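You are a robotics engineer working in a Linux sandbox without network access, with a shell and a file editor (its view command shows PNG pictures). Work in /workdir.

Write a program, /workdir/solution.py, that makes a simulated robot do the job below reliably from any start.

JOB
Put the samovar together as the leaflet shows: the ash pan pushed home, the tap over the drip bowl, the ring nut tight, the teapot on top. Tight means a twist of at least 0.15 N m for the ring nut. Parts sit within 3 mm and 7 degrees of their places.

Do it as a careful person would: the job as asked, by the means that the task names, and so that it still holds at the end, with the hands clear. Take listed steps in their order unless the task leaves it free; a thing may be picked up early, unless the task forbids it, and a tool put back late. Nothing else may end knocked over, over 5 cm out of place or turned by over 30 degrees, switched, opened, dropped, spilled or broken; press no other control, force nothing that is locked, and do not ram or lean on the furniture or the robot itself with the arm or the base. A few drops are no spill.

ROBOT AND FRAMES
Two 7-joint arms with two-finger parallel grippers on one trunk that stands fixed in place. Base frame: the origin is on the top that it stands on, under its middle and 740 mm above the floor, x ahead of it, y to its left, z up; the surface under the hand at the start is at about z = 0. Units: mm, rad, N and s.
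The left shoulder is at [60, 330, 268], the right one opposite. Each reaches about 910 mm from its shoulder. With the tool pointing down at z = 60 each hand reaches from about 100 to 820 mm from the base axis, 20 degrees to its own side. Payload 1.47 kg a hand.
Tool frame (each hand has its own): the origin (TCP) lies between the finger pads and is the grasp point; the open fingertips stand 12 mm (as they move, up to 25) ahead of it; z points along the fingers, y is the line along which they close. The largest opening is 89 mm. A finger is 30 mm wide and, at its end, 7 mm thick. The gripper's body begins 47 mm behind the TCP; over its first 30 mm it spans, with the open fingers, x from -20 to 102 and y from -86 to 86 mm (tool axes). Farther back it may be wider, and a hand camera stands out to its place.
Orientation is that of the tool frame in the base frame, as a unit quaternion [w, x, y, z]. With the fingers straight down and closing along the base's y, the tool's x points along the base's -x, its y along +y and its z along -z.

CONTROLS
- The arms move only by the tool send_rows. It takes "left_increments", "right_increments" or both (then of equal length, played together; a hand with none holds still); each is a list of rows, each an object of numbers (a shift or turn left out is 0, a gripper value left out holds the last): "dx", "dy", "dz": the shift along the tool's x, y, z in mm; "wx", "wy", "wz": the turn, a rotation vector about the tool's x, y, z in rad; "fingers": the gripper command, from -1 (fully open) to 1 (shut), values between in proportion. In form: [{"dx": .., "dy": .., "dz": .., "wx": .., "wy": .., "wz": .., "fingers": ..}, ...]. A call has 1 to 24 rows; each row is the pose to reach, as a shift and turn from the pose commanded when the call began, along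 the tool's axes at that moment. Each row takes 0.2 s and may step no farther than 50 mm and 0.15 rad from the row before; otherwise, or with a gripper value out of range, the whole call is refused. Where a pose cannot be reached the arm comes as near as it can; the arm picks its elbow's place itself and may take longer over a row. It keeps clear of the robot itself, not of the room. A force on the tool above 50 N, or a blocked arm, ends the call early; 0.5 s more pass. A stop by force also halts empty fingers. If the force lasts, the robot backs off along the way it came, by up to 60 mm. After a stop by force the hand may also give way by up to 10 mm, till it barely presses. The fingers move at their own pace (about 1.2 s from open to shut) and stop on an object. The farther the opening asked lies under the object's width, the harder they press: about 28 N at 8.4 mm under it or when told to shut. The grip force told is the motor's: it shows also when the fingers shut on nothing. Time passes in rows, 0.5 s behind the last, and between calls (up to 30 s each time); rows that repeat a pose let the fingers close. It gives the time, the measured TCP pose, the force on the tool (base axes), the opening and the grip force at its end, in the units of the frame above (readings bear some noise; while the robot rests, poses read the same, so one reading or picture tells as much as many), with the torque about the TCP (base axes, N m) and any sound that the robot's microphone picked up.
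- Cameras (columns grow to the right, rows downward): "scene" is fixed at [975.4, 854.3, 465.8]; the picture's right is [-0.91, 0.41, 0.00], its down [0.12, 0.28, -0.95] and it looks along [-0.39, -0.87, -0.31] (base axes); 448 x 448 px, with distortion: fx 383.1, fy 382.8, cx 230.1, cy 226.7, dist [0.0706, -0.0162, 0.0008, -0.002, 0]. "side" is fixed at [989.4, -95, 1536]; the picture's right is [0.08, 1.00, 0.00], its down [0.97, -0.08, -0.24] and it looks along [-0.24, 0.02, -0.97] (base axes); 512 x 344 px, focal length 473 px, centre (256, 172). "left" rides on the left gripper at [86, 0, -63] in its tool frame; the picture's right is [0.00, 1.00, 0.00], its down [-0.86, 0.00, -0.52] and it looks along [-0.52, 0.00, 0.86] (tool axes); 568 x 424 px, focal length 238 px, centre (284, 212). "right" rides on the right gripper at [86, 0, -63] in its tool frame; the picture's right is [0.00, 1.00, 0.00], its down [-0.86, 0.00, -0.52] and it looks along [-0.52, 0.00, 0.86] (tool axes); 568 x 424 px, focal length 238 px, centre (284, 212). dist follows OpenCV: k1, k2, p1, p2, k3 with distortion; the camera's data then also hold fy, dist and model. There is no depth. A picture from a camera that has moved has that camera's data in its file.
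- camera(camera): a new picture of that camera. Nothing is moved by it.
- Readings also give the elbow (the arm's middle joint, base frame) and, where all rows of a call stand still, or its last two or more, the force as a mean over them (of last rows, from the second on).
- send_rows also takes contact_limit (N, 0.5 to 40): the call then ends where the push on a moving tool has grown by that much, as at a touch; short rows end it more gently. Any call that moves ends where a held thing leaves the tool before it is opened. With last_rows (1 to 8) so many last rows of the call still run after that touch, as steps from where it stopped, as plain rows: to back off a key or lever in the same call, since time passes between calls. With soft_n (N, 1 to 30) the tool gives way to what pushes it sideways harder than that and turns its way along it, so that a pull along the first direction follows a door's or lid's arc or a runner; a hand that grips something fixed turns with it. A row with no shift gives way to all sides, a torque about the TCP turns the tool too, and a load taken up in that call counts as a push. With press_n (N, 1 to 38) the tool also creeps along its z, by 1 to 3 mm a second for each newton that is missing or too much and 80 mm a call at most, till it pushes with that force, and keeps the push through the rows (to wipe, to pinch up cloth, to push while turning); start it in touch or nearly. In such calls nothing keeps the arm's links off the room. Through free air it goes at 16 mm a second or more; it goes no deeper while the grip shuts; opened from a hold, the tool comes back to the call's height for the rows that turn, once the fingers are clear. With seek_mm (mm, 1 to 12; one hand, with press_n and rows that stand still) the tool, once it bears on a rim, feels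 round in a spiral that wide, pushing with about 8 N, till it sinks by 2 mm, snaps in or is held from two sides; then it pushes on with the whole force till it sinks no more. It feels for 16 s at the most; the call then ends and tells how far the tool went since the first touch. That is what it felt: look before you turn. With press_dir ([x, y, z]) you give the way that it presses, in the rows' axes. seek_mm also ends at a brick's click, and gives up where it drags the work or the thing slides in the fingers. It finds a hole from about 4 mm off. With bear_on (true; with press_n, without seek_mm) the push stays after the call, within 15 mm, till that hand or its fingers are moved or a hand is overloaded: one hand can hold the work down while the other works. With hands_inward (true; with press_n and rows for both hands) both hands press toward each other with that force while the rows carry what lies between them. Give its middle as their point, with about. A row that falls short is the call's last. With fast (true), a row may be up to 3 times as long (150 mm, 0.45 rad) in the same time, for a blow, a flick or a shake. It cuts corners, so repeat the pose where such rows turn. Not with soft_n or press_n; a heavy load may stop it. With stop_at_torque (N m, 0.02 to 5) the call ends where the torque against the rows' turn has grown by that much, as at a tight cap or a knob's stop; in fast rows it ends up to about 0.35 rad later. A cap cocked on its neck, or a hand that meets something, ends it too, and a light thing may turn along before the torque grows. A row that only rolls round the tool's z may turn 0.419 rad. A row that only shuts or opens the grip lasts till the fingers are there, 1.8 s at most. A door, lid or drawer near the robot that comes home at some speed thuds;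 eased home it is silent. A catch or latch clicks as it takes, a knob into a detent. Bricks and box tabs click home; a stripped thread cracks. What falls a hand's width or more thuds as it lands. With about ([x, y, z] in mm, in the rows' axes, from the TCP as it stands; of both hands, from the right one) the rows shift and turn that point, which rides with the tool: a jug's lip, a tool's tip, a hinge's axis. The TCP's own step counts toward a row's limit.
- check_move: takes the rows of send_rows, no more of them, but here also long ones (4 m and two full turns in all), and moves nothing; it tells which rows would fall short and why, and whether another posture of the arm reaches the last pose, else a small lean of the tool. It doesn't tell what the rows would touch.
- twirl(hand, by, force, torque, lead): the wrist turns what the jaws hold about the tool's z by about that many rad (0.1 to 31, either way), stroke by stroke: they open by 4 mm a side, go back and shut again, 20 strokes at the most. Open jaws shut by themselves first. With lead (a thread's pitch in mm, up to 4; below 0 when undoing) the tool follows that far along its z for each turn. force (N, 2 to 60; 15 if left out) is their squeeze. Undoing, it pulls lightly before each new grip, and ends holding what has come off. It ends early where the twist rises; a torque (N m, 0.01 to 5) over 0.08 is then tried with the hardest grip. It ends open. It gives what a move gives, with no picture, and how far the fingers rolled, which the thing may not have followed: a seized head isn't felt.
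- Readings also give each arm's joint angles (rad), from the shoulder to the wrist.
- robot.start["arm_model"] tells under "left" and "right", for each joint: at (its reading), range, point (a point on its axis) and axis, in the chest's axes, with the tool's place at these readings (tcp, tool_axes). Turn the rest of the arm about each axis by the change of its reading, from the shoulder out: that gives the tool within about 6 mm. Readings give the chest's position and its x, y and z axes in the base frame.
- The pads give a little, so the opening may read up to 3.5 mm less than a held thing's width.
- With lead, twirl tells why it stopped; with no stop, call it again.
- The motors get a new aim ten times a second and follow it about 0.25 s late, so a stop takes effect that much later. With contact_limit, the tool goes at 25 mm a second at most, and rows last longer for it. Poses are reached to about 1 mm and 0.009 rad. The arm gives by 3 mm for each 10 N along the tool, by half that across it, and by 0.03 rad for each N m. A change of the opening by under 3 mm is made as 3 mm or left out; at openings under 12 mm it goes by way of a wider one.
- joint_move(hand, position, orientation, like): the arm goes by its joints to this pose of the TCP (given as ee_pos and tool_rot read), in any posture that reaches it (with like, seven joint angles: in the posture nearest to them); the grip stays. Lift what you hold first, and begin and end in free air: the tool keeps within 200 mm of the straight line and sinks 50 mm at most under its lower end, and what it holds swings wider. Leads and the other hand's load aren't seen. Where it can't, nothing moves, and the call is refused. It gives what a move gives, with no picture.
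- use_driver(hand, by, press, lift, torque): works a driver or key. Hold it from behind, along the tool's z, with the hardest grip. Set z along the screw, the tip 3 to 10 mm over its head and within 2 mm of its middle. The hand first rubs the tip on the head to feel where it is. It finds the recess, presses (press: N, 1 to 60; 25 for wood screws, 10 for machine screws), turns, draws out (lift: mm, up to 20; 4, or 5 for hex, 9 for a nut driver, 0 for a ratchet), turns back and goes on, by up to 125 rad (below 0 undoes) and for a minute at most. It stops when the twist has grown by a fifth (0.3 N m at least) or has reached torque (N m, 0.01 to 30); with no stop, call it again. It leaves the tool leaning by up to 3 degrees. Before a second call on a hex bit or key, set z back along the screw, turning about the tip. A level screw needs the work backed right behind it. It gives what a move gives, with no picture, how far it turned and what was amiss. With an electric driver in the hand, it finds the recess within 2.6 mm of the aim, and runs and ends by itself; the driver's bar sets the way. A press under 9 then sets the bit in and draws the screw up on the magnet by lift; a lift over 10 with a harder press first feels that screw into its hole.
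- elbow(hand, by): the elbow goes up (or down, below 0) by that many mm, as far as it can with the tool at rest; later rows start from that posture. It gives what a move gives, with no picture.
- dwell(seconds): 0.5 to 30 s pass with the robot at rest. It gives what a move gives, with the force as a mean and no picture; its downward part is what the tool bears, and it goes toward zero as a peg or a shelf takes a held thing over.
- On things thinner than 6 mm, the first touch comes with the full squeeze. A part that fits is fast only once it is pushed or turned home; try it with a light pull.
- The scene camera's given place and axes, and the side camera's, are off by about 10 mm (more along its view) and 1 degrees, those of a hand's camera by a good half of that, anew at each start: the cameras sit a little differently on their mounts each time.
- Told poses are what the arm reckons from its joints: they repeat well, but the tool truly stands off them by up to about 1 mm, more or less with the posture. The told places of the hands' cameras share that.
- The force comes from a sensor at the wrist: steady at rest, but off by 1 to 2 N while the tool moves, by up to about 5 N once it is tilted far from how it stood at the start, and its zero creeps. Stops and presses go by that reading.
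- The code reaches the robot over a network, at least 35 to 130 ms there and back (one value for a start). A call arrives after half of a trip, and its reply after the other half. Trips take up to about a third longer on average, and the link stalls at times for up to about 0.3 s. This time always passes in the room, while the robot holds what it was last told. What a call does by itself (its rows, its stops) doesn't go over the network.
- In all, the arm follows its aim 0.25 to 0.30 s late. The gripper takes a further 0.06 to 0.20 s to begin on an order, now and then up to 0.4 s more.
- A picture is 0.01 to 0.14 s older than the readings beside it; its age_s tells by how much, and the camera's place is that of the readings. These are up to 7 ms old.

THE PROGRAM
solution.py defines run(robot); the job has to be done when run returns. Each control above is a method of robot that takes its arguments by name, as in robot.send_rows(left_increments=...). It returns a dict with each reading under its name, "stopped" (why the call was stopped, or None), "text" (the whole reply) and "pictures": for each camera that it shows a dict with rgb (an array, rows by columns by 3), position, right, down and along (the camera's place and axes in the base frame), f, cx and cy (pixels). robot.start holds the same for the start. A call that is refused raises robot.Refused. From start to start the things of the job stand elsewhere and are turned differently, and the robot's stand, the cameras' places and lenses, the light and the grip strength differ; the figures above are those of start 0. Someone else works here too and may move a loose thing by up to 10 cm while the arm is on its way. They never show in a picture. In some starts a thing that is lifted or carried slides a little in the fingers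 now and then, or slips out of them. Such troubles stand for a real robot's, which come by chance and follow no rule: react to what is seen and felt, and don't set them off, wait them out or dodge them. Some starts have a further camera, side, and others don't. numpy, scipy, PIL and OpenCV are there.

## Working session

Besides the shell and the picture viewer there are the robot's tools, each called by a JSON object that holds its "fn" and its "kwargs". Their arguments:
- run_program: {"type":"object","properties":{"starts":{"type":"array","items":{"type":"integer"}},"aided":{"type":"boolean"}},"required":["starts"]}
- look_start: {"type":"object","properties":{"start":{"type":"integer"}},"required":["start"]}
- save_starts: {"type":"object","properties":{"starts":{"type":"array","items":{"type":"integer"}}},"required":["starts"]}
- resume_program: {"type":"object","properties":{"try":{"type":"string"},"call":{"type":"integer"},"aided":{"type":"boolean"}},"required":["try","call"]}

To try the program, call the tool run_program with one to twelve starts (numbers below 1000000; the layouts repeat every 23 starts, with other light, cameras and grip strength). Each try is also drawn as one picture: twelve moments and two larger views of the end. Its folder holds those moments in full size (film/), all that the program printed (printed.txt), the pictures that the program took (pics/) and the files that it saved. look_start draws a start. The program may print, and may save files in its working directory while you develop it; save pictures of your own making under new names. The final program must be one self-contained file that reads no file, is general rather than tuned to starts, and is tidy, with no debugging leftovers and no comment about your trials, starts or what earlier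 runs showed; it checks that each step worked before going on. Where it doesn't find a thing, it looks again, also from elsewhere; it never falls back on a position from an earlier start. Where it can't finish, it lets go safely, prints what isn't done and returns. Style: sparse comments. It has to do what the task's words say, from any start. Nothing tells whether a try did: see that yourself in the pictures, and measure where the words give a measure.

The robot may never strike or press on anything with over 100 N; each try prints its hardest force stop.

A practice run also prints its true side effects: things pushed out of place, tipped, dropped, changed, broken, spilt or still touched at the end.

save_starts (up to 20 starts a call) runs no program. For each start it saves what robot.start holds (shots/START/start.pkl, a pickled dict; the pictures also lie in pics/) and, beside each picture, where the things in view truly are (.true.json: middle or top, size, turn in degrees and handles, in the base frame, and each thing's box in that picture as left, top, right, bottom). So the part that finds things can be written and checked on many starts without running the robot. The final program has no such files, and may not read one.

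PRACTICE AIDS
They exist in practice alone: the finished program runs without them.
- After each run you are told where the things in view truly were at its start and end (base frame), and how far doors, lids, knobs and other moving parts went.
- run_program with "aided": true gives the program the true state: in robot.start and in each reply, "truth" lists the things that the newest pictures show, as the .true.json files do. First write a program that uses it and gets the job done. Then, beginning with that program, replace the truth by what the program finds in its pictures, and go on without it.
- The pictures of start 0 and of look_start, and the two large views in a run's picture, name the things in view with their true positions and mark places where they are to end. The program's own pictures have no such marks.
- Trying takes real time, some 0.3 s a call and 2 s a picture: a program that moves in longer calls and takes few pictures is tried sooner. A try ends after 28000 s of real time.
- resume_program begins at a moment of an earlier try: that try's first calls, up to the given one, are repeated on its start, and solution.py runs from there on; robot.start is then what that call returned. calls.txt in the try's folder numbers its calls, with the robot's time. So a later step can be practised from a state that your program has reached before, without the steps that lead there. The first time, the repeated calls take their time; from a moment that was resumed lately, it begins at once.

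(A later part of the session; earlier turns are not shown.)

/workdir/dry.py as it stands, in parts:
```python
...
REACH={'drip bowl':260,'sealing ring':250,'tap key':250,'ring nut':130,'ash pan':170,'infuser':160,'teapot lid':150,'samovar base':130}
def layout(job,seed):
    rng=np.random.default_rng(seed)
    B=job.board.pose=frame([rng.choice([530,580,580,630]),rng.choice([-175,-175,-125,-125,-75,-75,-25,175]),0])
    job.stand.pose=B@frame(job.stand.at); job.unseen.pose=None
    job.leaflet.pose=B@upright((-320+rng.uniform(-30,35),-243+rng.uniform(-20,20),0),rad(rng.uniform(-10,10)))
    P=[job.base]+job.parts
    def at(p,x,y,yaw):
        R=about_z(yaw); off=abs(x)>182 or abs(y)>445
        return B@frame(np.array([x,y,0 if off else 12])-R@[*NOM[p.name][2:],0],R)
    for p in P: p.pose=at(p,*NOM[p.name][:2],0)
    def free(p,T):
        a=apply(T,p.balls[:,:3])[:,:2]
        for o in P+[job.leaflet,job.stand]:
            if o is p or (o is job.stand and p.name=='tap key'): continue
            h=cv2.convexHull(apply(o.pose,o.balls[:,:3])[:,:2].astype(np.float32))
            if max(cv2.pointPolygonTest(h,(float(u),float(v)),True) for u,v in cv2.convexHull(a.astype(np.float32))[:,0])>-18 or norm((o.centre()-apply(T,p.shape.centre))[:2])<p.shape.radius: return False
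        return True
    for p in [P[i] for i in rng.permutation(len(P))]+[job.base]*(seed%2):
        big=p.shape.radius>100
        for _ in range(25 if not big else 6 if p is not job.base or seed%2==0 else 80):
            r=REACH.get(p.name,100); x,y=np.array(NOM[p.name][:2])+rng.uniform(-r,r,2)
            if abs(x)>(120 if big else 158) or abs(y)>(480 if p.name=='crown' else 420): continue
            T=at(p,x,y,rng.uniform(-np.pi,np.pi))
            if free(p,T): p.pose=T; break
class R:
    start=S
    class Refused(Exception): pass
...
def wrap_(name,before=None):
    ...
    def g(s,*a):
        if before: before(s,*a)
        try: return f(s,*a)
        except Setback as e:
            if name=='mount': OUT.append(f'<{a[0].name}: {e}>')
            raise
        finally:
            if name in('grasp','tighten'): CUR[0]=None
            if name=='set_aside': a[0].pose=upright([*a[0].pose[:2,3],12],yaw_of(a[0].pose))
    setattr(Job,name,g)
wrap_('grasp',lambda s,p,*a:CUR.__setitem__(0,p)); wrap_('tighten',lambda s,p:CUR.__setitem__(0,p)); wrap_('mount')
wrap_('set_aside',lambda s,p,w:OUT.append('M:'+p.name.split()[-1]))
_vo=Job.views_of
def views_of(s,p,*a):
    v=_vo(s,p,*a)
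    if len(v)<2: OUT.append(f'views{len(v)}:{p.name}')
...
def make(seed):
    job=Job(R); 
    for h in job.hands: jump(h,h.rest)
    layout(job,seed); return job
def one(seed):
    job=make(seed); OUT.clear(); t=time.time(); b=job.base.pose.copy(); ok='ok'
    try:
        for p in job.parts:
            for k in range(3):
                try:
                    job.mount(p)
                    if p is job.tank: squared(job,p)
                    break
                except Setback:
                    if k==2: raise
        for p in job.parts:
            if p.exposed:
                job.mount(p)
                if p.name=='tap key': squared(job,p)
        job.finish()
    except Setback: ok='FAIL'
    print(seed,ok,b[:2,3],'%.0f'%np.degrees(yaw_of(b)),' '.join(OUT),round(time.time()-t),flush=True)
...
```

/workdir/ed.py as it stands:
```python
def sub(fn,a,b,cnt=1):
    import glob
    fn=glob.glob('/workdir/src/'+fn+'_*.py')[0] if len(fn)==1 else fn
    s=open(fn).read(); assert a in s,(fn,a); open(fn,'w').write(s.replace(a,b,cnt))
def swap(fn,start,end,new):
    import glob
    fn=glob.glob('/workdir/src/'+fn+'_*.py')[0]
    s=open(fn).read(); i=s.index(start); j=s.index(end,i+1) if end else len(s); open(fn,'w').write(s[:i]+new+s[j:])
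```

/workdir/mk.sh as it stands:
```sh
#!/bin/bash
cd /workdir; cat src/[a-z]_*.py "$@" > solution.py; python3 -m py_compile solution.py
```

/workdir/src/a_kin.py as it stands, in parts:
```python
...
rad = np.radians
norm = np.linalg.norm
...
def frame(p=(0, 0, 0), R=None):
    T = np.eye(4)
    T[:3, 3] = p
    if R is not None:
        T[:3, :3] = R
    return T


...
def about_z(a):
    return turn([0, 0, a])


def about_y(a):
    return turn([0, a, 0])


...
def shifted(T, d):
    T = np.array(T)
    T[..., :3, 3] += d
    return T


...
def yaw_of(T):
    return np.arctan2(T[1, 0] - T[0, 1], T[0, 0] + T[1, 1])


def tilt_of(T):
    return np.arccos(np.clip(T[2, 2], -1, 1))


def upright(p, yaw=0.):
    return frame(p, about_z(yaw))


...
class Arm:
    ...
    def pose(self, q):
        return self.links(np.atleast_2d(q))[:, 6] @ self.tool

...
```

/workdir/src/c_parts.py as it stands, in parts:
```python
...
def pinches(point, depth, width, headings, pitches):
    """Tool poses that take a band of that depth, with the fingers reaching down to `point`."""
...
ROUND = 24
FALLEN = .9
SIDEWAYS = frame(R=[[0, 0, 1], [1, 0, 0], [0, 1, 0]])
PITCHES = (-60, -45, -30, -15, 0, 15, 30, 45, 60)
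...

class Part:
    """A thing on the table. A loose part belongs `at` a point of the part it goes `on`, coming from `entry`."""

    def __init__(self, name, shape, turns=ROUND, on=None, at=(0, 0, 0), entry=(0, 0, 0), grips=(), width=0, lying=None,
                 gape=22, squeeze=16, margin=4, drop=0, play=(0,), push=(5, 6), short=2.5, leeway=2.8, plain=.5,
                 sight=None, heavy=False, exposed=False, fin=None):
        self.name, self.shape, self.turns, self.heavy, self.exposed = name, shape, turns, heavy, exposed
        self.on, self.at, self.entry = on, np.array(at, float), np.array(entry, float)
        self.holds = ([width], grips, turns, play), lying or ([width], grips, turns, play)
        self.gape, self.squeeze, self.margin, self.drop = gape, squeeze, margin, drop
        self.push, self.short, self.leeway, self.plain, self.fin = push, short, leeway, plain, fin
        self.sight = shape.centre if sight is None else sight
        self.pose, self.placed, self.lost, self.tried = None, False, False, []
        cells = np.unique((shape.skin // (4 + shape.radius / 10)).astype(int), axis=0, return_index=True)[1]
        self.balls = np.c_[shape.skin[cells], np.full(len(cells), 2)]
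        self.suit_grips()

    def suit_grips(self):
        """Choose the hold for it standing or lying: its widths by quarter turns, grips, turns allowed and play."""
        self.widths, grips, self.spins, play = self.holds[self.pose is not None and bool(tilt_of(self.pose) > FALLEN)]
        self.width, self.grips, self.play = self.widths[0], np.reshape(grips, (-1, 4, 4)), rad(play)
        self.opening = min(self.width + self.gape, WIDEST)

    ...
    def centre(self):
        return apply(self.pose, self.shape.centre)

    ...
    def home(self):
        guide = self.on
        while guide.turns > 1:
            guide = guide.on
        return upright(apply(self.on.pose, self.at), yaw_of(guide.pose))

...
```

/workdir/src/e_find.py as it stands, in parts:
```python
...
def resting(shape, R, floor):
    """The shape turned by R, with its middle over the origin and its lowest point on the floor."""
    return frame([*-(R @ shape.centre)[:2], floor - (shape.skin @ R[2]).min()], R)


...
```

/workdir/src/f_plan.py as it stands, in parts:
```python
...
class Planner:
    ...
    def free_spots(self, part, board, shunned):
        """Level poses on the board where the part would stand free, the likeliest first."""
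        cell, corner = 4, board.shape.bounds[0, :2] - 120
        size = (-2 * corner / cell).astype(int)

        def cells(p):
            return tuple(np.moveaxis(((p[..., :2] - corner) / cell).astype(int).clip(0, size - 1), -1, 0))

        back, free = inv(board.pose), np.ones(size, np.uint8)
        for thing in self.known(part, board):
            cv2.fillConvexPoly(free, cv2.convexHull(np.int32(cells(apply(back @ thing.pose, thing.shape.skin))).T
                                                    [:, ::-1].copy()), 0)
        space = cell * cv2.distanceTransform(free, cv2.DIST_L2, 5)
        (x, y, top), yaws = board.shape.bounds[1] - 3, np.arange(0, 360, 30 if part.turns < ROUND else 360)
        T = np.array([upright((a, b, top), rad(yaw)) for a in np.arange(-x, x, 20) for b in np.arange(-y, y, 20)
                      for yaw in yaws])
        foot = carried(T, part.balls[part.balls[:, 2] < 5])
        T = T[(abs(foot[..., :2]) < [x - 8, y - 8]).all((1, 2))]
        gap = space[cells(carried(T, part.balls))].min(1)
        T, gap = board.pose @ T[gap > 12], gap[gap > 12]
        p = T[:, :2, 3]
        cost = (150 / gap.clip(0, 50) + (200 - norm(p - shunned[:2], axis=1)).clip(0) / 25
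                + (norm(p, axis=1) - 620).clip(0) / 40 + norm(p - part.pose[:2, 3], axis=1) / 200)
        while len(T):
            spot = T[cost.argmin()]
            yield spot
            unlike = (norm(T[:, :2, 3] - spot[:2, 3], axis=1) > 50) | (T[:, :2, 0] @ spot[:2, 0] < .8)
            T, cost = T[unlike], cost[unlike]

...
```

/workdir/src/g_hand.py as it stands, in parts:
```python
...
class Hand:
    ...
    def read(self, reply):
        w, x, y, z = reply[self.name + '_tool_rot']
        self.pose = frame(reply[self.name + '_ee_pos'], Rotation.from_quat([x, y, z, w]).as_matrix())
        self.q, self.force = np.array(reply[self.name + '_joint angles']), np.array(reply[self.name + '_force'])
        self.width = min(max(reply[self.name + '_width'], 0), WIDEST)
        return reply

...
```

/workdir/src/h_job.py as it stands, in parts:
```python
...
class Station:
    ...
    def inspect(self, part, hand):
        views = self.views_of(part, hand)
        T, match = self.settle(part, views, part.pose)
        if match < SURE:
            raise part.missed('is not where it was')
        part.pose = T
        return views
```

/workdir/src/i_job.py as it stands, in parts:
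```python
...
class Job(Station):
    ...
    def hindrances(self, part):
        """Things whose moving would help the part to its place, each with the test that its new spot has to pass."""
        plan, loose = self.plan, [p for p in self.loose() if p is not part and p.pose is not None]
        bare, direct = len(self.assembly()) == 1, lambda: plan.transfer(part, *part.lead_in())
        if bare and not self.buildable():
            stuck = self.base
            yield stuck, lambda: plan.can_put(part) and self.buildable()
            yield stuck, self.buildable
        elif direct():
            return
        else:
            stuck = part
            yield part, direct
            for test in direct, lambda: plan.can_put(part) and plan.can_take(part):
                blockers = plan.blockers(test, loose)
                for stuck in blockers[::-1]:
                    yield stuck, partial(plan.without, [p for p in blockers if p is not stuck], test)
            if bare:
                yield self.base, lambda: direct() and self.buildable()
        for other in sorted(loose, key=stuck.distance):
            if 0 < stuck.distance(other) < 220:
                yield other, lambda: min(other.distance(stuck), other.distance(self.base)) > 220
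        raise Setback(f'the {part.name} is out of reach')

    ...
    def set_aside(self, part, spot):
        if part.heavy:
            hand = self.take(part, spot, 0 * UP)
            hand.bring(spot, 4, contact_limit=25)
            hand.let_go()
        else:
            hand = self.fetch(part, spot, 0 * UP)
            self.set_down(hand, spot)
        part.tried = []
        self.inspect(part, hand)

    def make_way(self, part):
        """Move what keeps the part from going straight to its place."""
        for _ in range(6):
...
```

```bash
cd /workdir; for f in runs/0{08,09,10,11,12,13,14,15,16,17,18,19,20,21}_*/log.txt; do r=$(dirname $f | cut -c6-); awk -v r=$r '/left the tool/{z=$0; sub(/.* at \[/,"",z); sub(/\].*/,"",z); last=z; thud=($0~/thud/)} /SETBACK.*slipped out/{p=$0; sub(/.*SETBACK /,"",p); want=1} want&&/    find /{q=$0; sub(/.* find /,"",q); print r, p, "| at", last, "|", q; want=0}' $f; done | sed -E 's/ +/ /g; s/err.*tilt/true/' | cut -c1-170; grep -l "DROP" runs/*/log.txt | wc -l
```

```text
010_start2073 fetch the ring nut slipped out | at 677.1 -420.5 98.2 | ring nut [ 676. -419.9 11.6] tilt 0 true 0.0/0
010_start2077 fetch the drip bowl slipped out | at 614.2 66.5 112.9 | drip bowl [612.9 68.8 11.6] tilt 0 true 0.0/0
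010_start2077 fetch the teapot slipped out | at 480.5 126.7 122.4 | teapot [480.4 77.9 11.1] tilt 0 true 0.0/0 yaw 0.2
010_start2088 set_down the samovar base slipped out | at 576.6 -136.7 297. | samovar base [ 599.4 -135.4 12.5] tilt 0 true 0.3/0 yaw 0.9
010_start2088 fetch the ring nut slipped out | at 739.2 -367.2 101. | ring nut [ 740.8 -365.8 11.7] tilt 0 true 0.0/0
010_start2090 fetch the tank lid slipped out | at 441.9 332.5 75.9 | tank lid [439.1 280.4 12.7] tilt 0 true 0.0/0 yaw -0.0
010_start2092 fetch the teapot slipped out | at 501.5 85.1 121. | teapot [452.5 57.7 12.1] tilt 0 true 0.0/0 yaw 0.2
015_start3013 fetch the ring nut slipped out | at 761.6 -412.2 99.5 | ring nut [ 758.3 -410.2 7.1] tilt 16 true 15.9/17
015_start3013 fetch the crown slipped out | at 510.1 -458.6 113.6 | crown [ 511.3 -452.4 12. ] tilt 0 true 0.0/0
015_start3017 fetch the samovar tank slipped out | at | samovar tank [ 407.2 -324.1 12. ] tilt 0 true 0.0/0 yaw 0.3
015_start3017 insert the tap key slipped out | at 687.7 -33.5 209.7 | tap key NONE
016_start4003 insert the drip bowl slipped out | at | drip bowl NONE
016_start4007 fetch the ash pan slipped out | at | ash pan [597.7 341.8 12. ] tilt 0 true 0.0/0 yaw 0.4
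016_start4007 insert the sealing ring slipped out | at | sealing ring [739.9 -76.9 12. ] tilt 0 true 0.0/0
016_start4007 insert the tap key slipped out | at | tap key [654.5 -19.2 17.7] tilt 85 true 85.1/80 yaw -41.3
016_start4007 insert the teapot lid slipped out | at | teapot lid [724.5 549.8 12. ] tilt 0 true 0.0/0
016_start4008 insert the sealing ring slipped out | at | sealing ring [ 736.5 -179.1 12. ] tilt 0 true 0.0/0
016_start4008 insert the tap key slipped out | at | tap key [ 631.1 -415.3 12. ] tilt 0 true 0.0/0 yaw -2.0
016_start4008 insert the teapot lid slipped out | at | teapot lid [663.5 293.6 12. ] tilt 0 true 0.0/0
016_start4010 insert the tap key slipped out | at | tap key [ 677. -278.7 12. ] tilt 0 true 0.0/0 yaw -1.1
016_start4010 insert the crown slipped out | at | crown [ 557.8 -518.9 12. ] tilt 0 true 0.0/0
016_start4010 insert the infuser slipped out | at | infuser NONE
016_start4016 insert the drip bowl slipped out | at | drip bowl NONE
016_start4017 insert the tap key slipped out | at | tap key [ 655.8 -418.5 12. ] tilt 0 true 0.0/0 yaw 0.6
016_start4017 insert the crown slipped out | at | crown [ 525.3 -559.2 12. ] tilt 0 true 0.0/0
016_start4017 fetch the infuser slipped out | at 585.8 169.5 134. | infuser [585.9 171.7 12. ] tilt 0 true 0.0/0
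016_start4017 insert the teapot lid slipped out | at 585.8 169.5 134. | teapot lid NONE
016_start4020 fetch the samovar base slipped out | at 694.7 -165.4 319.8 | samovar base [ 696.2 -161.7 12. ] tilt 0 true 0.0/0 yaw -0.1
016_start4020 fetch the samovar base slipped out | at 694.8 -161. 318.3 | samovar base [ 693.6 -158.9 12. ] tilt 0 true 0.0/0 yaw -0.1
016_start4020 fetch the samovar base slipped out | at 694.1 -161.8 317.4 | samovar base [ 694.2 -157.9 12. ] tilt 0 true 0.0/0 yaw 0.7
016_start4020 fetch the samovar base slipped out | at 694.5 -160.4 316.9 | samovar base [ 695. -156.2 12. ] tilt 0 true 0.0/0 yaw 0.4
016_start4020 fetch the samovar base slipped out | at 694. -157.3 320.9 | samovar base [ 694.9 -155.2 12. ] tilt 0 true 0.0/0 yaw 0.3
016_start4020 fetch the samovar base slipped out | at 693.2 -153.9 315.9 | samovar base [ 692.6 -153.1 12. ] tilt 0 true 0.0/0 yaw -0.3
016_start4020 fetch the samovar base slipped out | at 692.9 -156.1 315.7 | samovar base [ 693.3 -153.2 12. ] tilt 0 true 0.0/0 yaw 0.5
016_start4021 insert the tap key slipped out | at | tap key [ 684.7 -110.4 25.6] tilt 102 true 101.7/100 yaw 9.5
016_start4021 set_down the tank lid slipped out | at 461.3 -420.8 192.7 | tank lid [ 459.7 -461.8 41. ] tilt 176 true 175.7/180 yaw 0.2
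020_start5018 mount the crown slipped out | at 460.2 -502.4 114.2 | crown [ 467.1 -505.3 12. ] tilt 29 true 28.8/28
020_start5025 mount the drip bowl slipped out | at 666.5 188. 115.1 | drip bowl [660.2 185.7 12. ] tilt 0 true 0.0/0
020_start5025 mount the tank lid slipped out | at 334.8 195.1 109. | tank lid [380.6 181.1 12. ] tilt 0 true 0.0/0 yaw 0.2
020_start5035 insert the drip bowl slipped out | at 781. 209.5 264.2 | drip bowl [777.6 202.9 12. ] tilt 0 true 0.0/0
021_start6011 insert the drip bowl slipped out | at 444.5 -84. 240.9 | drip bowl [444.6 -70.5 12. ] tilt 0 true 0.0/0
021_start6021 insert the infuser slipped out | at 615.9 30.4 463.8 | infuser [533.1 -55.1 58.5] tilt 179 true 178.9/180
7awk: fatal: cannot open file `runs/011_*/log.txt' for reading: No such file or directory
awk: fatal: cannot open file `runs/012_*/log.txt' for reading: No such file or directory
awk: fatal: cannot open file `runs/013_*/log.txt' for reading: No such file or directory
awk: fatal: cannot open file `runs/014_*/log.txt' for reading: No such file or directory
awk: fatal: cannot open file `runs/019_*/log.txt' for reading: No such file or directory
```

```bash
cd /workdir; export OMP_NUM_THREADS=1; sed -n 100,192p src/b_geo.py; ls *.py | tr '\n' ' '; grep -l resume *.py; tail -5 runs/021_start6021/calls.txt | cut -c1-200; sed -n 430,436p runs/021_start6021/calls.txt | cut -c1-160
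```

```text
    def distance(self, p):
        d = np.c_[self.flat_distance(p[:, :2]), np.maximum(self.low - p[:, 2], p[:, 2] - self.high)]
        return norm(np.maximum(d, 0), axis=1) + np.minimum(d.max(1), 0)

    def hits(self, p, ray):
        n = np.r_[np.c_[self.normal, 0 * self.length], [UP, -UP]]
        room = np.r_[(self.normal * self.a).sum(1), self.high, -self.low] - p @ n.T
        rate = ray @ n.T + 1e-9
        t = room / rate
        return np.where(rate < 0, t, 0).max(1) < np.minimum(np.where(rate > 0, t, 1).min(1), 1)

    def outline(self, eye, step):
        for a, d, n, m, sharp, size in zip(self.a, self.d, self.normal, self.before, self.sharp, self.length):
            faces = n @ (eye[:2] - a) > 0
            t = spread(size, step)[:, None]
            for z, up in ((self.low, -1), (self.high, 1)) if size > step / 2 else ():
                yield (np.c_[a + t * d, z + 0 * t], np.r_[d / size, 0] + 0 * t, np.r_[n, up] * .7 + 0 * t,
                       np.full(len(t), faces != (up * (eye[2] - z) > 0)))
            rim = faces != (m @ (eye[:2] - a) > 0)
            if (sharp or rim) and self.high - self.low > step / 2:
                t = spread(self.high - self.low, step)[:, None]
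                yield (np.c_[a + 0 * t, self.low + t * (self.high - self.low)], UP + 0 * t,
                       np.r_[unit(n + m), 0] + 0 * t, np.full(len(t), rim))

    def surface(self, step):
        for a, d, n, size in zip(self.a, self.d, self.normal, self.length):
            t = spread(size, step)[:, None]
            for z in self.low + (self.high - self.low) * spread(self.high - self.low, step):
                yield np.c_[a + t * d, z + 0 * t], np.r_[n, 0] + 0 * t
        low, span = self.a.min(0), np.ptp(self.a, axis=0)
        grid = np.stack(np.meshgrid(spread(span[0], step), spread(span[1], step)), -1).reshape(-1, 2) * span + low
        grid = grid[self.flat_distance(grid) < 0]
        for z, up in ((self.low, -UP), (self.high, UP)):
            yield np.c_[grid, np.full(len(grid), z)], np.tile(up, (len(grid), 1))


def box(x0, x1, y0, y1, z0, z1, drawn=True):
    return Prism([(x0, y0), (x1, y0), (x1, y1), (x0, y1)], z0, z1, drawn=drawn)


def tube(inner, outer, low, high, x=0, y=0, drawn=True):
    return Lathe([(inner, low), (outer, low), (outer, high), (inner, high)], frame([x, y, 0]), drawn)


def rod(a, b, r0, r1=None, drawn=True):
    """A round bar; only its long sides count as edges."""
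    d = np.subtract(b, a, dtype=float)
    place = frame(a, Rotation.align_vectors([d], [UP])[0].as_matrix())
    bar = Lathe([(0, 0), (r0, 0), (r1 or r0, norm(d)), (0, norm(d))], place, drawn)
    bar.sharp[:] = False
    return bar


class Shape:
    """Solids in one frame, each with the name of its material."""

    def __init__(self, step=5, **by_material):
        self.solids = [s for group in by_material.values() for s in group]
        skin = [(apply(s.place, p), n @ s.place[:3, :3].T, np.full(len(p), name))
                for name, group in by_material.items() for s in group for p, n in s.surface(step)]
        self.skin, self.facing, self.material = map(np.concatenate, zip(*skin))
        self.bounds = np.array([self.skin.min(0) - 3, self.skin.max(0) + 3])
        self.centre = self.bounds.mean(0)
        self.radius = norm(self.skin - self.centre, axis=1).max() + 3

    def distance(self, p, reach):
        """The signed distance of each point, or its reach where it lies farther off."""
        found = np.array(reach, float)
        for s in self.solids:
            q = apply(s.back, p)
            near = within(q, s.bounds, found.clip(0))
            if near.any():
                found[near] = np.minimum(found[near], s.distance(q[near]))
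        return found

    def hides(self, p, eye):
        hidden = np.zeros(len(p), bool)
        ray = eye - p
        t = np.clip(((self.centre - p) * ray).sum(1) / (ray * ray).sum(1), 0, 1)
        near = norm(p + t[:, None] * ray - self.centre, axis=1) < self.radius
        for s in self.solids if near.any() else ():
            q = apply(s.back, p[near])
            hidden[near] |= s.hits(q, apply(s.back, eye) - q)
        return hidden

    def outline(self, eye, step):
        """The edge points that the shape itself doesn't hide, with tangents and weights."""
        found = [(apply(s.place, p), t @ s.place[:3, :3].T, n @ s.place[:3, :3].T, rim)
                 for s in self.solids if s.drawn for p, t, n, rim in s.outline(apply(s.back, eye), step)]
        p, t, n, rim = map(np.concatenate, zip(*found))
        seen = ~self.hides(p + .4 * n, eye)
        return p[seen], t[seen], np.where(rim[seen], 1, .6)
ba2.py ba_test.py bm.py bm0.py cal.py cm.py cm2.py dbg.py dbg2.py dbg3.py dev.py devdrop.py devsq.py devtail.py dimfit.py dplot.py dry.py e1.py e2.py e3.py ed.py fing_fit.py fs.py idx.py ja.py kh.py kin_test.py lib0.py meas.py mont.py mt.py mv.py offl.py plan_test.py pres.py shapes0.py show2.py sl.py sm.py solution.py t.py t1.py t2.py t3.py tp.py tr.py ts.py vw.py zoom.py 476 969.5 s joint_move
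477 971.6 s joint_move
478 971.7 s camera
479 974.0 s joint_move
480 976.8 s joint_move
430 894.2 s joint_move
431 895.9 s send_rows
432 897.5 s send_rows
433 899.0 s send_rows
434 902.0 s joint_move
435 904.4 s joint_move
436 904.5 s camera
```

```bash
cd /workdir; export OMP_NUM_THREADS=1; cat > /tmp/e.py <<'E'
from ed import *
sub('c',"FALLEN = .9\n","FALLEN, UPTURNED = .9, 1.95\n")
sub('c',"class Part:",'''def waist_hold(shape):
    """The hold for a round part that stands on its head: across its widest ring, from the side or the foot."""
    r = norm(shape.skin[:, :2], axis=1)
    reach = min(shape.skin[r > r.max() - .3, 2].mean() + 8, shape.skin[:, 2].max() - 1.5)
    pitches = -110, -95, -80, -30, 40, 50, 58, 66, 80, 95, 110
    return [2 * r.max()], frame(R=about_y(np.pi)) @ pinches((0, 0, -reach), 12, 2 * r.max(), [0], pitches), ROUND, [0]


class Part:''')
sub('c',"        self.holds = ([width], grips, turns, play), lying or ([width], grips, turns, play)\n",
"        standing = [width], grips, turns, play\n        self.holds = standing, lying or standing, waist_hold(shape) if turns == ROUND and on else lying or standing\n")
sub('c','''        """Choose the hold for it standing or lying: its widths by quarter turns, grips, turns allowed and play."""
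        self.widths, grips, self.spins, play = self.holds[self.pose is not None and bool(tilt_of(self.pose) > FALLEN)]
''','''        """Choose the hold for the way it lies: its widths by quarter turns, grips, turns allowed and play."""
        tilt = 0 if self.pose is None else tilt_of(self.pose)
        self.widths, grips, self.spins, play = self.holds[np.searchsorted([FALLEN, UPTURNED], tilt)]
''')
sub('f','''        """Level poses on the board where the part would stand free, the likeliest first."""''','''        """Free poses on the board, the likeliest first: level, or on its side for a part that stands on its head."""''')
sub('f','''        (x, y, top), yaws = board.shape.bounds[1] - 3, np.arange(0, 360, 30 if part.turns < ROUND else 360)
        T = np.array([upright((a, b, top), rad(yaw)) for a in np.arange(-x, x, 20) for b in np.arange(-y, y, 20)
                      for yaw in yaws])
''','''        tilt, (x, y, top) = tilt_of(part.pose), board.shape.bounds[1] - 3
        stance = resting(part.shape, about_y(tilt - 1.7), 0) if tilt > UPTURNED else np.eye(4)
        yaws = np.arange(0, 360, 30 if part.turns < ROUND or tilt > UPTURNED else 360)
        T = np.array([upright((a, b, top), rad(yaw)) for a in np.arange(-x, x, 20) for b in np.arange(-y, y, 20)
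                      for yaw in yaws]) @ stance
''')
sub('f',"(T[:, :2, 0] @ spot[:2, 0] < .8)","(T[:, :2, 1] @ spot[:2, 1] < .8)")
sub('i',"            yield part, direct\n","            yield part, direct if tilt_of(part.pose) < UPTURNED else lambda: True\n")
sub('i',"        self.inspect(part, hand)\n\n    def make_way","        self.inspect(part, hand)\n        part.suit_grips()\n\n    def make_way")
s=open('dry.py').read()
s=s.replace("            if name=='set_aside': a[0].pose=upright([*a[0].pose[:2,3],12],yaw_of(a[0].pose))\n","""            if name=='set_aside':
                p=a[0]; t=tilt_of(p.pose)
                if t<.7: p.pose=upright([*p.pose[:2,3],12],yaw_of(p.pose))
                elif t<1.9:
                    ax=p.pose[:3,2]; p.pose=shifted(resting(p.shape,about_z(np.arctan2(ax[1],ax[0]))@about_y(rad(LIE[p.name])),12),p.centre()*[1,1,0])
                p.suit_grips()
""")
s=s.replace("class R:","LIE={'infuser':78,'crown':69,'drip bowl':84,'sealing ring':90,'ring nut':90}\nclass R:")
s=s.replace("    layout(job,seed); return job","""    layout(job,seed)
    if seed>=100:
        rng=np.random.default_rng(seed)
        for p in job.parts:
            if p.name in('infuser','crown','drip bowl','teapot lid'):
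                p.pose=shifted(resting(p.shape,about_z(rng.uniform(0,6.3))@about_y(rad(126 if p.name=='teapot lid' else 180)),12),p.centre()*[1,1,0])
    return job""")
s=s.replace("""                except Setback:
                    if k==2: raise""","""                except Setback:
                    if k==2:
                        if seed<100: raise
                        p.pose,p.placed=p.home(),True
                        for h in job.hands: h.load=None""")
open('dry.py','w').write(s)
E
PYTHONPATH=$PYTHONPATH:. python3 /tmp/e.py; ./mk.sh devtail.py; (timeout 560 python3 dry.py "range(101,106)" > o1.txt 2>&1 &  timeout 560 python3 dry.py "range(106,111)" > o2.txt 2>&1; wait); cat o1.txt o2.txt
```

```text
101 ok [455. 162.] 78 M:teapot <ash pan: the ash pan is out of reach> <ash pan: the ash pan is out of reach> <ash pan: the ash pan is out of reach> M:bowl M:crown M:infuser <teapot lid: the teapot lid is out of reach> <teapot lid: the teapot lid is out of reach> <teapot lid: the teapot lid is out of reach> 88
102 ok [ 551. -175.] 0 M:bowl M:teapot <ash pan: the ash pan is out of reach> <ash pan: the ash pan is out of reach> <ash pan: the ash pan is out of reach> <drip bowl: the drip bowl is out of reach> <drip bowl: the drip bowl is out of reach> <drip bowl: the drip bowl is out of reach> M:crown M:infuser <infuser: the infuser is out of reach> <infuser: the infuser is out of reach> <infuser: the infuser is out of reach> <teapot lid: the teapot lid is out of reach> <teapot lid: the teapot lid is out of reach> <teapot lid: the teapot lid is out of reach> 417
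106 ok [551. 175.] 0 M:ring <ash pan: the ash pan is out of reach> <ash pan: the ash pan is out of reach> <ash pan: the ash pan is out of reach> M:bowl M:crown M:infuser <teapot lid: the teapot lid is out of reach> <teapot lid: the teapot lid is out of reach> <teapot lid: the teapot lid is out of reach> 185
107 ok [ 615. -129.] 163 M:bowl M:key <ash pan: the ash pan is out of reach> <ash pan: the ash pan is out of reach> <ash pan: the ash pan is out of reach> M:crown M:infuser <teapot lid: the teapot lid is out of reach> <teapot lid: the teapot lid is out of reach> <teapot lid: the teapot lid is out of reach> 331
```

```bash
cd /workdir; ls; wc -l src/*; cat mk.sh; cat ed.py
```

```text
__pycache__
ba2.py
ba_mounts.pkl
ba_test.py
bm.pkl
bm.py
bm0.py
cal.py
cm.py
cm2.py
d4
d5
dbg.py
dbg2.py
dbg3.py
dev.py
devdrop.py
devsq.py
devtail.py
dimfit.py
dplot.py
dry.py
e1.py
e2.py
e3.py
ed.py
fing.pkl
fing_fit.py
fs.py
idx.pkl
idx.py
ja.py
kh.py
kin_test.py
lg.sh
lib0.py
log.txt
meas.py
mk.sh
mont.py
mt.py
mv.py
o1.txt
o2.txt
offl.py
pics
plan_test.py
pres.py
runs
shapes0.py
shots
show2.py
sl.py
sm.py
solution.py
src
src_v1
start0
t.py
t1.py
t2.py
t3.py
tp.py
tr.py
truth_all.txt
ts.py
v
vw.py
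zoom.py
  163 src/a_kin.py
  192 src/b_geo.py
  245 src/c_parts.py
  135 src/d_see.py
  196 src/e_find.py
  261 src/f_plan.py
  222 src/g_hand.py
  219 src/h_job.py
  472 src/i_job.py
 2105 total
#!/bin/bash
cd /workdir; cat src/[a-z]_*.py "$@" > solution.py; python3 -m py_compile solution.py
def sub(fn,a,b,cnt=1):
    import glob
    fn=glob.glob('/workdir/src/'+fn+'_*.py')[0] if len(fn)==1 else fn
    s=open(fn).read(); assert a in s,(fn,a); open(fn,'w').write(s.replace(a,b,cnt))
def swap(fn,start,end,new):
    import glob
    fn=glob.glob('/workdir/src/'+fn+'_*.py')[0]
    s=open(fn).read(); i=s.index(start); j=s.index(end,i+1) if end else len(s); open(fn,'w').write(s[:i]+new+s[j:])
```

```bash
cd /workdir; cat src/f_plan.py
```

```text
# ---------------------------------------------------------------- planning

ROOMY = 35.
BACK = 70
APPROACH = 0, 15, 32, 50, BACK
HOVER = 22


def carried(T, balls):
    return np.einsum('nab,kb->nka', T[:, :3, :3], balls[:, :3]) + T[:, None, :3, 3]


def backed(T, distance):
    return shifted(T, -distance * T[..., :3, 2])


def raised(T, height):
    return shifted(T, height * UP)


def standoff(entry, gap):
    """The offset that stands off the start of a way in by that gap."""
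    return entry + gap * (UP + unit(entry * [1, 1, 0]))


def strain(q):
    """How near postures come to stretched, singular or limited ones."""
    return (6 * (1 - q[..., 3]).clip(0) + .25 * abs(q[..., 4]) + 5 * (.4 - abs(q[..., 5])).clip(0)
            + .05 * abs(q[..., 6]) + 4 * (abs(q[..., 6]) - 2.45).clip(0))


def clearance(p, r, thing):
    """How far each set of balls keeps from the thing."""
    local, far = apply(inv(thing.pose), p), ROOMY + thing.margin
    near, gap = within(local, thing.shape.bounds, r + far), np.full(p.shape[:2], far)
    if near.any():
        radii = np.broadcast_to(r, near.shape)[near]
        gap[near] = thing.shape.distance(local[near], radii + far) - radii
    return gap.min(1)


def shortest_path(cost):
    """The nodes from 0 to 1; none if there is no way."""
    length, previous = dijkstra(cost, indices=1, return_predecessors=True)
    path = [0] if np.isfinite(length[0]) else []
    while path and path[-1] != 1:
        path.append(previous[path[-1]])
    return path


class Planner:
    """Chooses grips, viewpoints and paths that keep clear of everything whose pose is known."""

    def __init__(self, hands, things):
        self.hands, self.things, self.ignored = hands, things, []

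    def known(self, *but):
        return [t for t in self.things if t.pose is not None and t not in (*but, *self.ignored)]

    def room(self, hand, q, width, things, target=None, load=None):
        """For each posture its spare room to the other arm, the table, postures found blocked and each thing."""
        T, grip, links = hand.arm.pose(q), gripper_balls(width), hand.arm.balls(q)
        p, r = np.concatenate([links, carried(T, grip)], 1), np.r_[hand.arm.radii, grip[:, 3]]
        other = self.hands[hand is self.hands[0]]
        p2 = np.r_[other.arm.balls(other.q)[0], apply(other.pose, [(20, 0, -70), (0, 0, -20)])]
        gaps = [(norm(p[:, r > 15, None] - p2, axis=3) - r[r > 15, None] - np.r_[other.arm.radii, 95, 65])
                .min((1, 2)) - 20, (p[..., 2] - r - np.where(r > 15, 24, 0)).min(1)]
        gaps += [norm(links - stuck, axis=2).max(1) - 25 for stuck in hand.blocked]
        if load:
            p, r = np.concatenate([p, carried(T @ hand.held, load.balls)], 1), np.r_[r, load.balls[:, 3]]
        gaps += [clearance(p, r, t) - (-1 if t is target else 1 if t.placed else t.margin) for t in things]
        return np.array(gaps).T.clip(None, ROOMY)

    def rate(self, hand, legs, target=None):
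        """Costs of alternative ways through legs of (poses, width, things); also the postures at the first leg."""
        first, ok = hand.arm.solve(legs[0][0])
        live = np.flatnonzero(ok)
        q, worst = first[live], np.zeros(len(live))
        for T, width, things in legs:
            if len(live):
                step, ok = hand.arm.solve(T[live], q)
                gaps = self.room(hand, step, width, things, target)
                ok &= (abs(step - q).max(1) < 1.2) & (gaps.min(1) > 0)
                worst = np.maximum(worst, strain(step) + (6 / (gaps.clip(0) + 3) - 6 / (ROOMY + 3)).sum(1))
                live, q, worst = live[ok], step[ok], worst[ok]
        cost = np.full(len(first), np.inf)
        cost[live] = worst
        return cost, first

    def rate_takes(self, hand, part, T):
        legs = [(backed(T, d), part.opening, self.known()) for d in APPROACH]
        return self.rate(hand, legs + [(raised(T, z), part.width, self.known(part)) for z in (25, 60)], part)[0]

    def rate_puts(self, hand, part, T, entry):
        things = self.known(part)
        legs = [(backed(T, d), part.width + 10, things) for d in (0, 20, 45, BACK)]
        legs += [(shifted(T, t * entry), part.width, things) for t in np.arange(1, 0, -25 / (norm(entry) + 1))[::-1]]
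        return self.rate(hand, legs + [(shifted(T, standoff(entry, HOVER)), part.width, things)])[0]

    def takes(self, hand, part):
        """Tool poses (turn, grip) that take the part where it lies, and their costs."""
        turned = np.concatenate([part.twins(part.pose @ upright((0, 0, 0), a), part.spins) for a in part.play])
        T = turned[:, None] @ part.grips
        cost = self.rate_takes(hand, part, T.reshape(-1, 4, 4)).reshape(T.shape[:2])
        for R in part.tried:
            cost += .7 * ((T[..., :3, :3] * R).sum((2, 3)) > 2.8)
        return T, cost + part.awkwardness() + 8 * abs(part.play).repeat(part.spins)[:, None]

    def puts(self, hand, part, place, entry, grips):
        """The part's poses at `place` (twin), and the costs (twin, grip) of putting it there."""
        twins = part.twins(place, part.spins)
        T = twins[:, None] @ grips
        cost = self.rate_puts(hand, part, T.reshape(-1, 4, 4), entry).reshape(T.shape[:2])
        swept = np.concatenate([carried(shifted(twins, d), part.balls) for d in (0, entry, standoff(entry, HOVER))], 1)
        for thing in self.known(part) if entry.any() else ():
            if thing.on and not thing.placed:
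                cost[clearance(swept, 2, thing) < 1] = np.inf
        return twins, cost

    def drags(self, hand, part, place, grips):
        """For each grip the cost of dragging the part straight to `place`."""
        way, things = np.array([between(part.pose, place, t) for t in np.linspace(0, 1, 13)]), self.known(part)
        if min(clearance(carried(raised(way, 10), part.balls), 2, thing).min() for thing in things) < 6:
            return np.inf
        return self.rate(hand, [(T @ grips, part.width, things) for T in way])[0]

    def can_take(self, part):
        return any(np.isfinite(self.takes(hand, part)[1]).any() for hand in self.hands)

    def can_put(self, part):
        return any(np.isfinite(self.puts(hand, part, *part.lead_in(), part.grips)[1]).any() for hand in self.hands)

    def transfer(self, part, place, entry, takes=None):
        """The best (hand, tool pose, grip) that takes the part so that it can be put at `place`, or None."""
        best, least = None, np.inf
        for hand, (T, cost) in zip(self.hands, takes or [self.takes(hand, part) for hand in self.hands]):
            usable = np.isfinite(cost).any(0)
            if usable.any():
                cost = cost[:, usable] + self.puts(hand, part, place, entry, part.grips[usable])[1].min(0)
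                if part.heavy and np.isfinite(cost.min()):
                    cost += self.drags(hand, part, place, part.grips[usable])
                if cost.min() < least:
                    i, j = np.unravel_index(cost.argmin(), cost.shape)
                    best, least = (hand, T[:, usable][i, j], part.grips[usable][j]), cost.min()
        return best

    def without(self, things, test):
        self.ignored = things
        passed, self.ignored = test(), []
        return passed

    def blockers(self, test, suspects):
        """The fewest and smallest suspects that have to go for the test to pass; none if that isn't enough."""
        if not self.without(suspects, test):
            return []
        for part in sorted(suspects, key=lambda part: -part.shape.radius):
            rest = [p for p in suspects if p is not part]
            if self.without(rest, test):
                suspects = rest
        return suspects

    def free_spots(self, part, board, shunned):
        """Free poses on the board, the likeliest first: level, or on its side for a part that stands on its head."""
        cell, corner = 4, board.shape.bounds[0, :2] - 120
        size = (-2 * corner / cell).astype(int)

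        def cells(p):
            return tuple(np.moveaxis(((p[..., :2] - corner) / cell).astype(int).clip(0, size - 1), -1, 0))

        back, free = inv(board.pose), np.ones(size, np.uint8)
        for thing in self.known(part, board):
            cv2.fillConvexPoly(free, cv2.convexHull(np.int32(cells(apply(back @ thing.pose, thing.shape.skin))).T
                                                    [:, ::-1].copy()), 0)
        space = cell * cv2.distanceTransform(free, cv2.DIST_L2, 5)
        tilt, (x, y, top) = tilt_of(part.pose), board.shape.bounds[1] - 3
        stance = resting(part.shape, about_y(tilt - 1.7), 0) if tilt > UPTURNED else np.eye(4)
        yaws = np.arange(0, 360, 30 if part.turns < ROUND or tilt > UPTURNED else 360)
        T = np.array([upright((a, b, top), rad(yaw)) for a in np.arange(-x, x, 20) for b in np.arange(-y, y, 20)
                      for yaw in yaws]) @ stance
        foot = carried(T, part.balls[part.balls[:, 2] < 5])
        T = T[(abs(foot[..., :2]) < [x - 8, y - 8]).all((1, 2))]
        gap = space[cells(carried(T, part.balls))].min(1)
        T, gap = board.pose @ T[gap > 12], gap[gap > 12]
        p = T[:, :2, 3]
        cost = (150 / gap.clip(0, 50) + (200 - norm(p - shunned[:2], axis=1)).clip(0) / 25
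                + (norm(p, axis=1) - 620).clip(0) / 40 + norm(p - part.pose[:2, 3], axis=1) / 200)
        while len(T):
            spot = T[cost.argmin()]
            yield spot
            unlike = (norm(T[:, :2, 3] - spot[:2, 3], axis=1) > 50) | (T[:, :2, 1] @ spot[:2, 1] < .8)
            T, cost = T[unlike], cost[unlike]

    def viewpoint(self, hand, target, distance, part=None, besides=()):
        """The cheapest (cost, posture) for a picture of the target from a direction unlike `besides`."""
        R = np.array([hand_axes(rad(h), rad(p)) for h in range(0, 360, 30) for p in (-12, 3, 18, 45, 60, 72)])
        sight = R @ unit(MOUNT[:3, :3] @ [0, -.15, 1])
        eye = target - distance * sight
        T = np.array([frame(e - r @ MOUNT[:3, 3], r) for e, r in zip(eye, R)])
        q, ok = hand.arm.solve(T)
        cost = strain(q) + .4 * abs(q - hand.q).max(1) + 6 * (sight[:, 2] + .85).clip(0)
        for other in besides:
            cost += 30 * (sight @ unit(target - other) - .78).clip(0)
        for thing in self.known(part):
            back = inv(thing.pose)
            for k in np.flatnonzero(ok):
                spots = target + 20 * ring_points(1, 0, np.arange(5) * 1.26) - 25 * sight[k]
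                cost[k] += 5 * thing.shape.hides(apply(back, spots), apply(back, eye[k])).mean()
        ok[ok] = self.room(hand, q[ok], hand.width, self.known()).min(1) > 16
        cost[~ok] = np.inf
        return cost.min(), q[cost.argmin()]

    def route(self, hand, goal):
        """Postures that lead to the goal by straight moves of the joints, or None."""
        things, (start, end) = self.known(hand.load), hand.arm.pose([hand.q, goal])
        stops, seeds = [], []
        for T, q in (start, hand.q), (end, goal):
            inward = unit((hand.arm.shoulder - T[:3, 3]) * [1, 1, 0])
            ways = [lift * UP + pull * inward for lift, pull in product((70, 150, 250, 360), (0, 90, 200))]
            ways += [lift * UP - back * T[:3, 2] for lift, back in product((0, 100), (60, 130))]
            ways += list(ring_points(65, 25, np.arange(6) * np.pi / 3))
            stops += [shifted(T, way) for way in ways]
            seeds += [q] * len(ways)
        long_way = -2 * np.pi * np.sign(yaw_of(end @ inv(start)))
        for t, height, swing in product((.17, .33, .5, .67, .83), (300, 440), (0, long_way)):
            T = between(start, end, t)
            inward = unit((hand.arm.shoulder - T[:3, 3]) * [1, 1, 0])
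            stops.append(frame([*(T[:3, 3] + 70 * inward)[:2], height], about_z(t * swing) @ T[:3, :3]))
            seeds.append(hand.q + t * (goal - hand.q))
        q, ok = hand.arm.solve(stops, np.array(seeds))
        nodes = np.r_[[hand.q, goal, hand.rest], q[ok & (np.array(stops)[:, 2, 3] < 700)]]
        spare = self.room(hand, nodes, hand.width, things, load=hand.load).min(1)
        for gap, lean in (ROOMY - 1, .4), (15, .4), (7, 1):
            cost = 1 + abs(nodes[:, None] - nodes).max(2) + .1 * norm(nodes[:, None] - nodes, axis=2)
            blocked = np.r_[False, False, spare[2:] < gap]
            cost[blocked], cost[:, blocked] = np.inf, np.inf
            while path := shortest_path(cost):
                for a, b in zip(path, path[1:]):
                    if not self.passable(hand, nodes[a], nodes[b], spare[[a, b]], things, gap, lean):
                        cost[a, b] = cost[b, a] = np.inf
                        break
                else:
                    return nodes[path[1:]]
        return None

    def passable(self, hand, a, b, spare, things, gap, lean):
        t = np.linspace(0, 1, int(25 * abs(b - a).sum() ** .7) + 6)[:, None]
        q = a + t * (b - a)
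        T = hand.arm.pose(q)
        p = T[:, :3, 3]
        stray = norm(p - p[0] - t * (p[-1] - p[0]), axis=1).max()
        if stray > 170 or p[:, 2].min() < min(p[[0, -1], 2]) - 35 or p[:, 0].min() < min(230, *p[[0, -1], 0]) - 1:
            return False
        if hand.load:
            tilt = np.arccos((T @ hand.held)[:, 2, 2].clip(-1, 1))
            if tilt.max() > max(tilt[[0, -1]]) + lean:
                return False
        need = np.min([gap + 0 * t[:, 0], spare[0] - 1 + .25 * norm(p - p[0], axis=1),
                       spare[1] - 1 + .25 * norm(p - p[-1], axis=1)], 0)
        return bool((self.room(hand, q, hand.width, things, load=hand.load).min(1) >= need).all())
```

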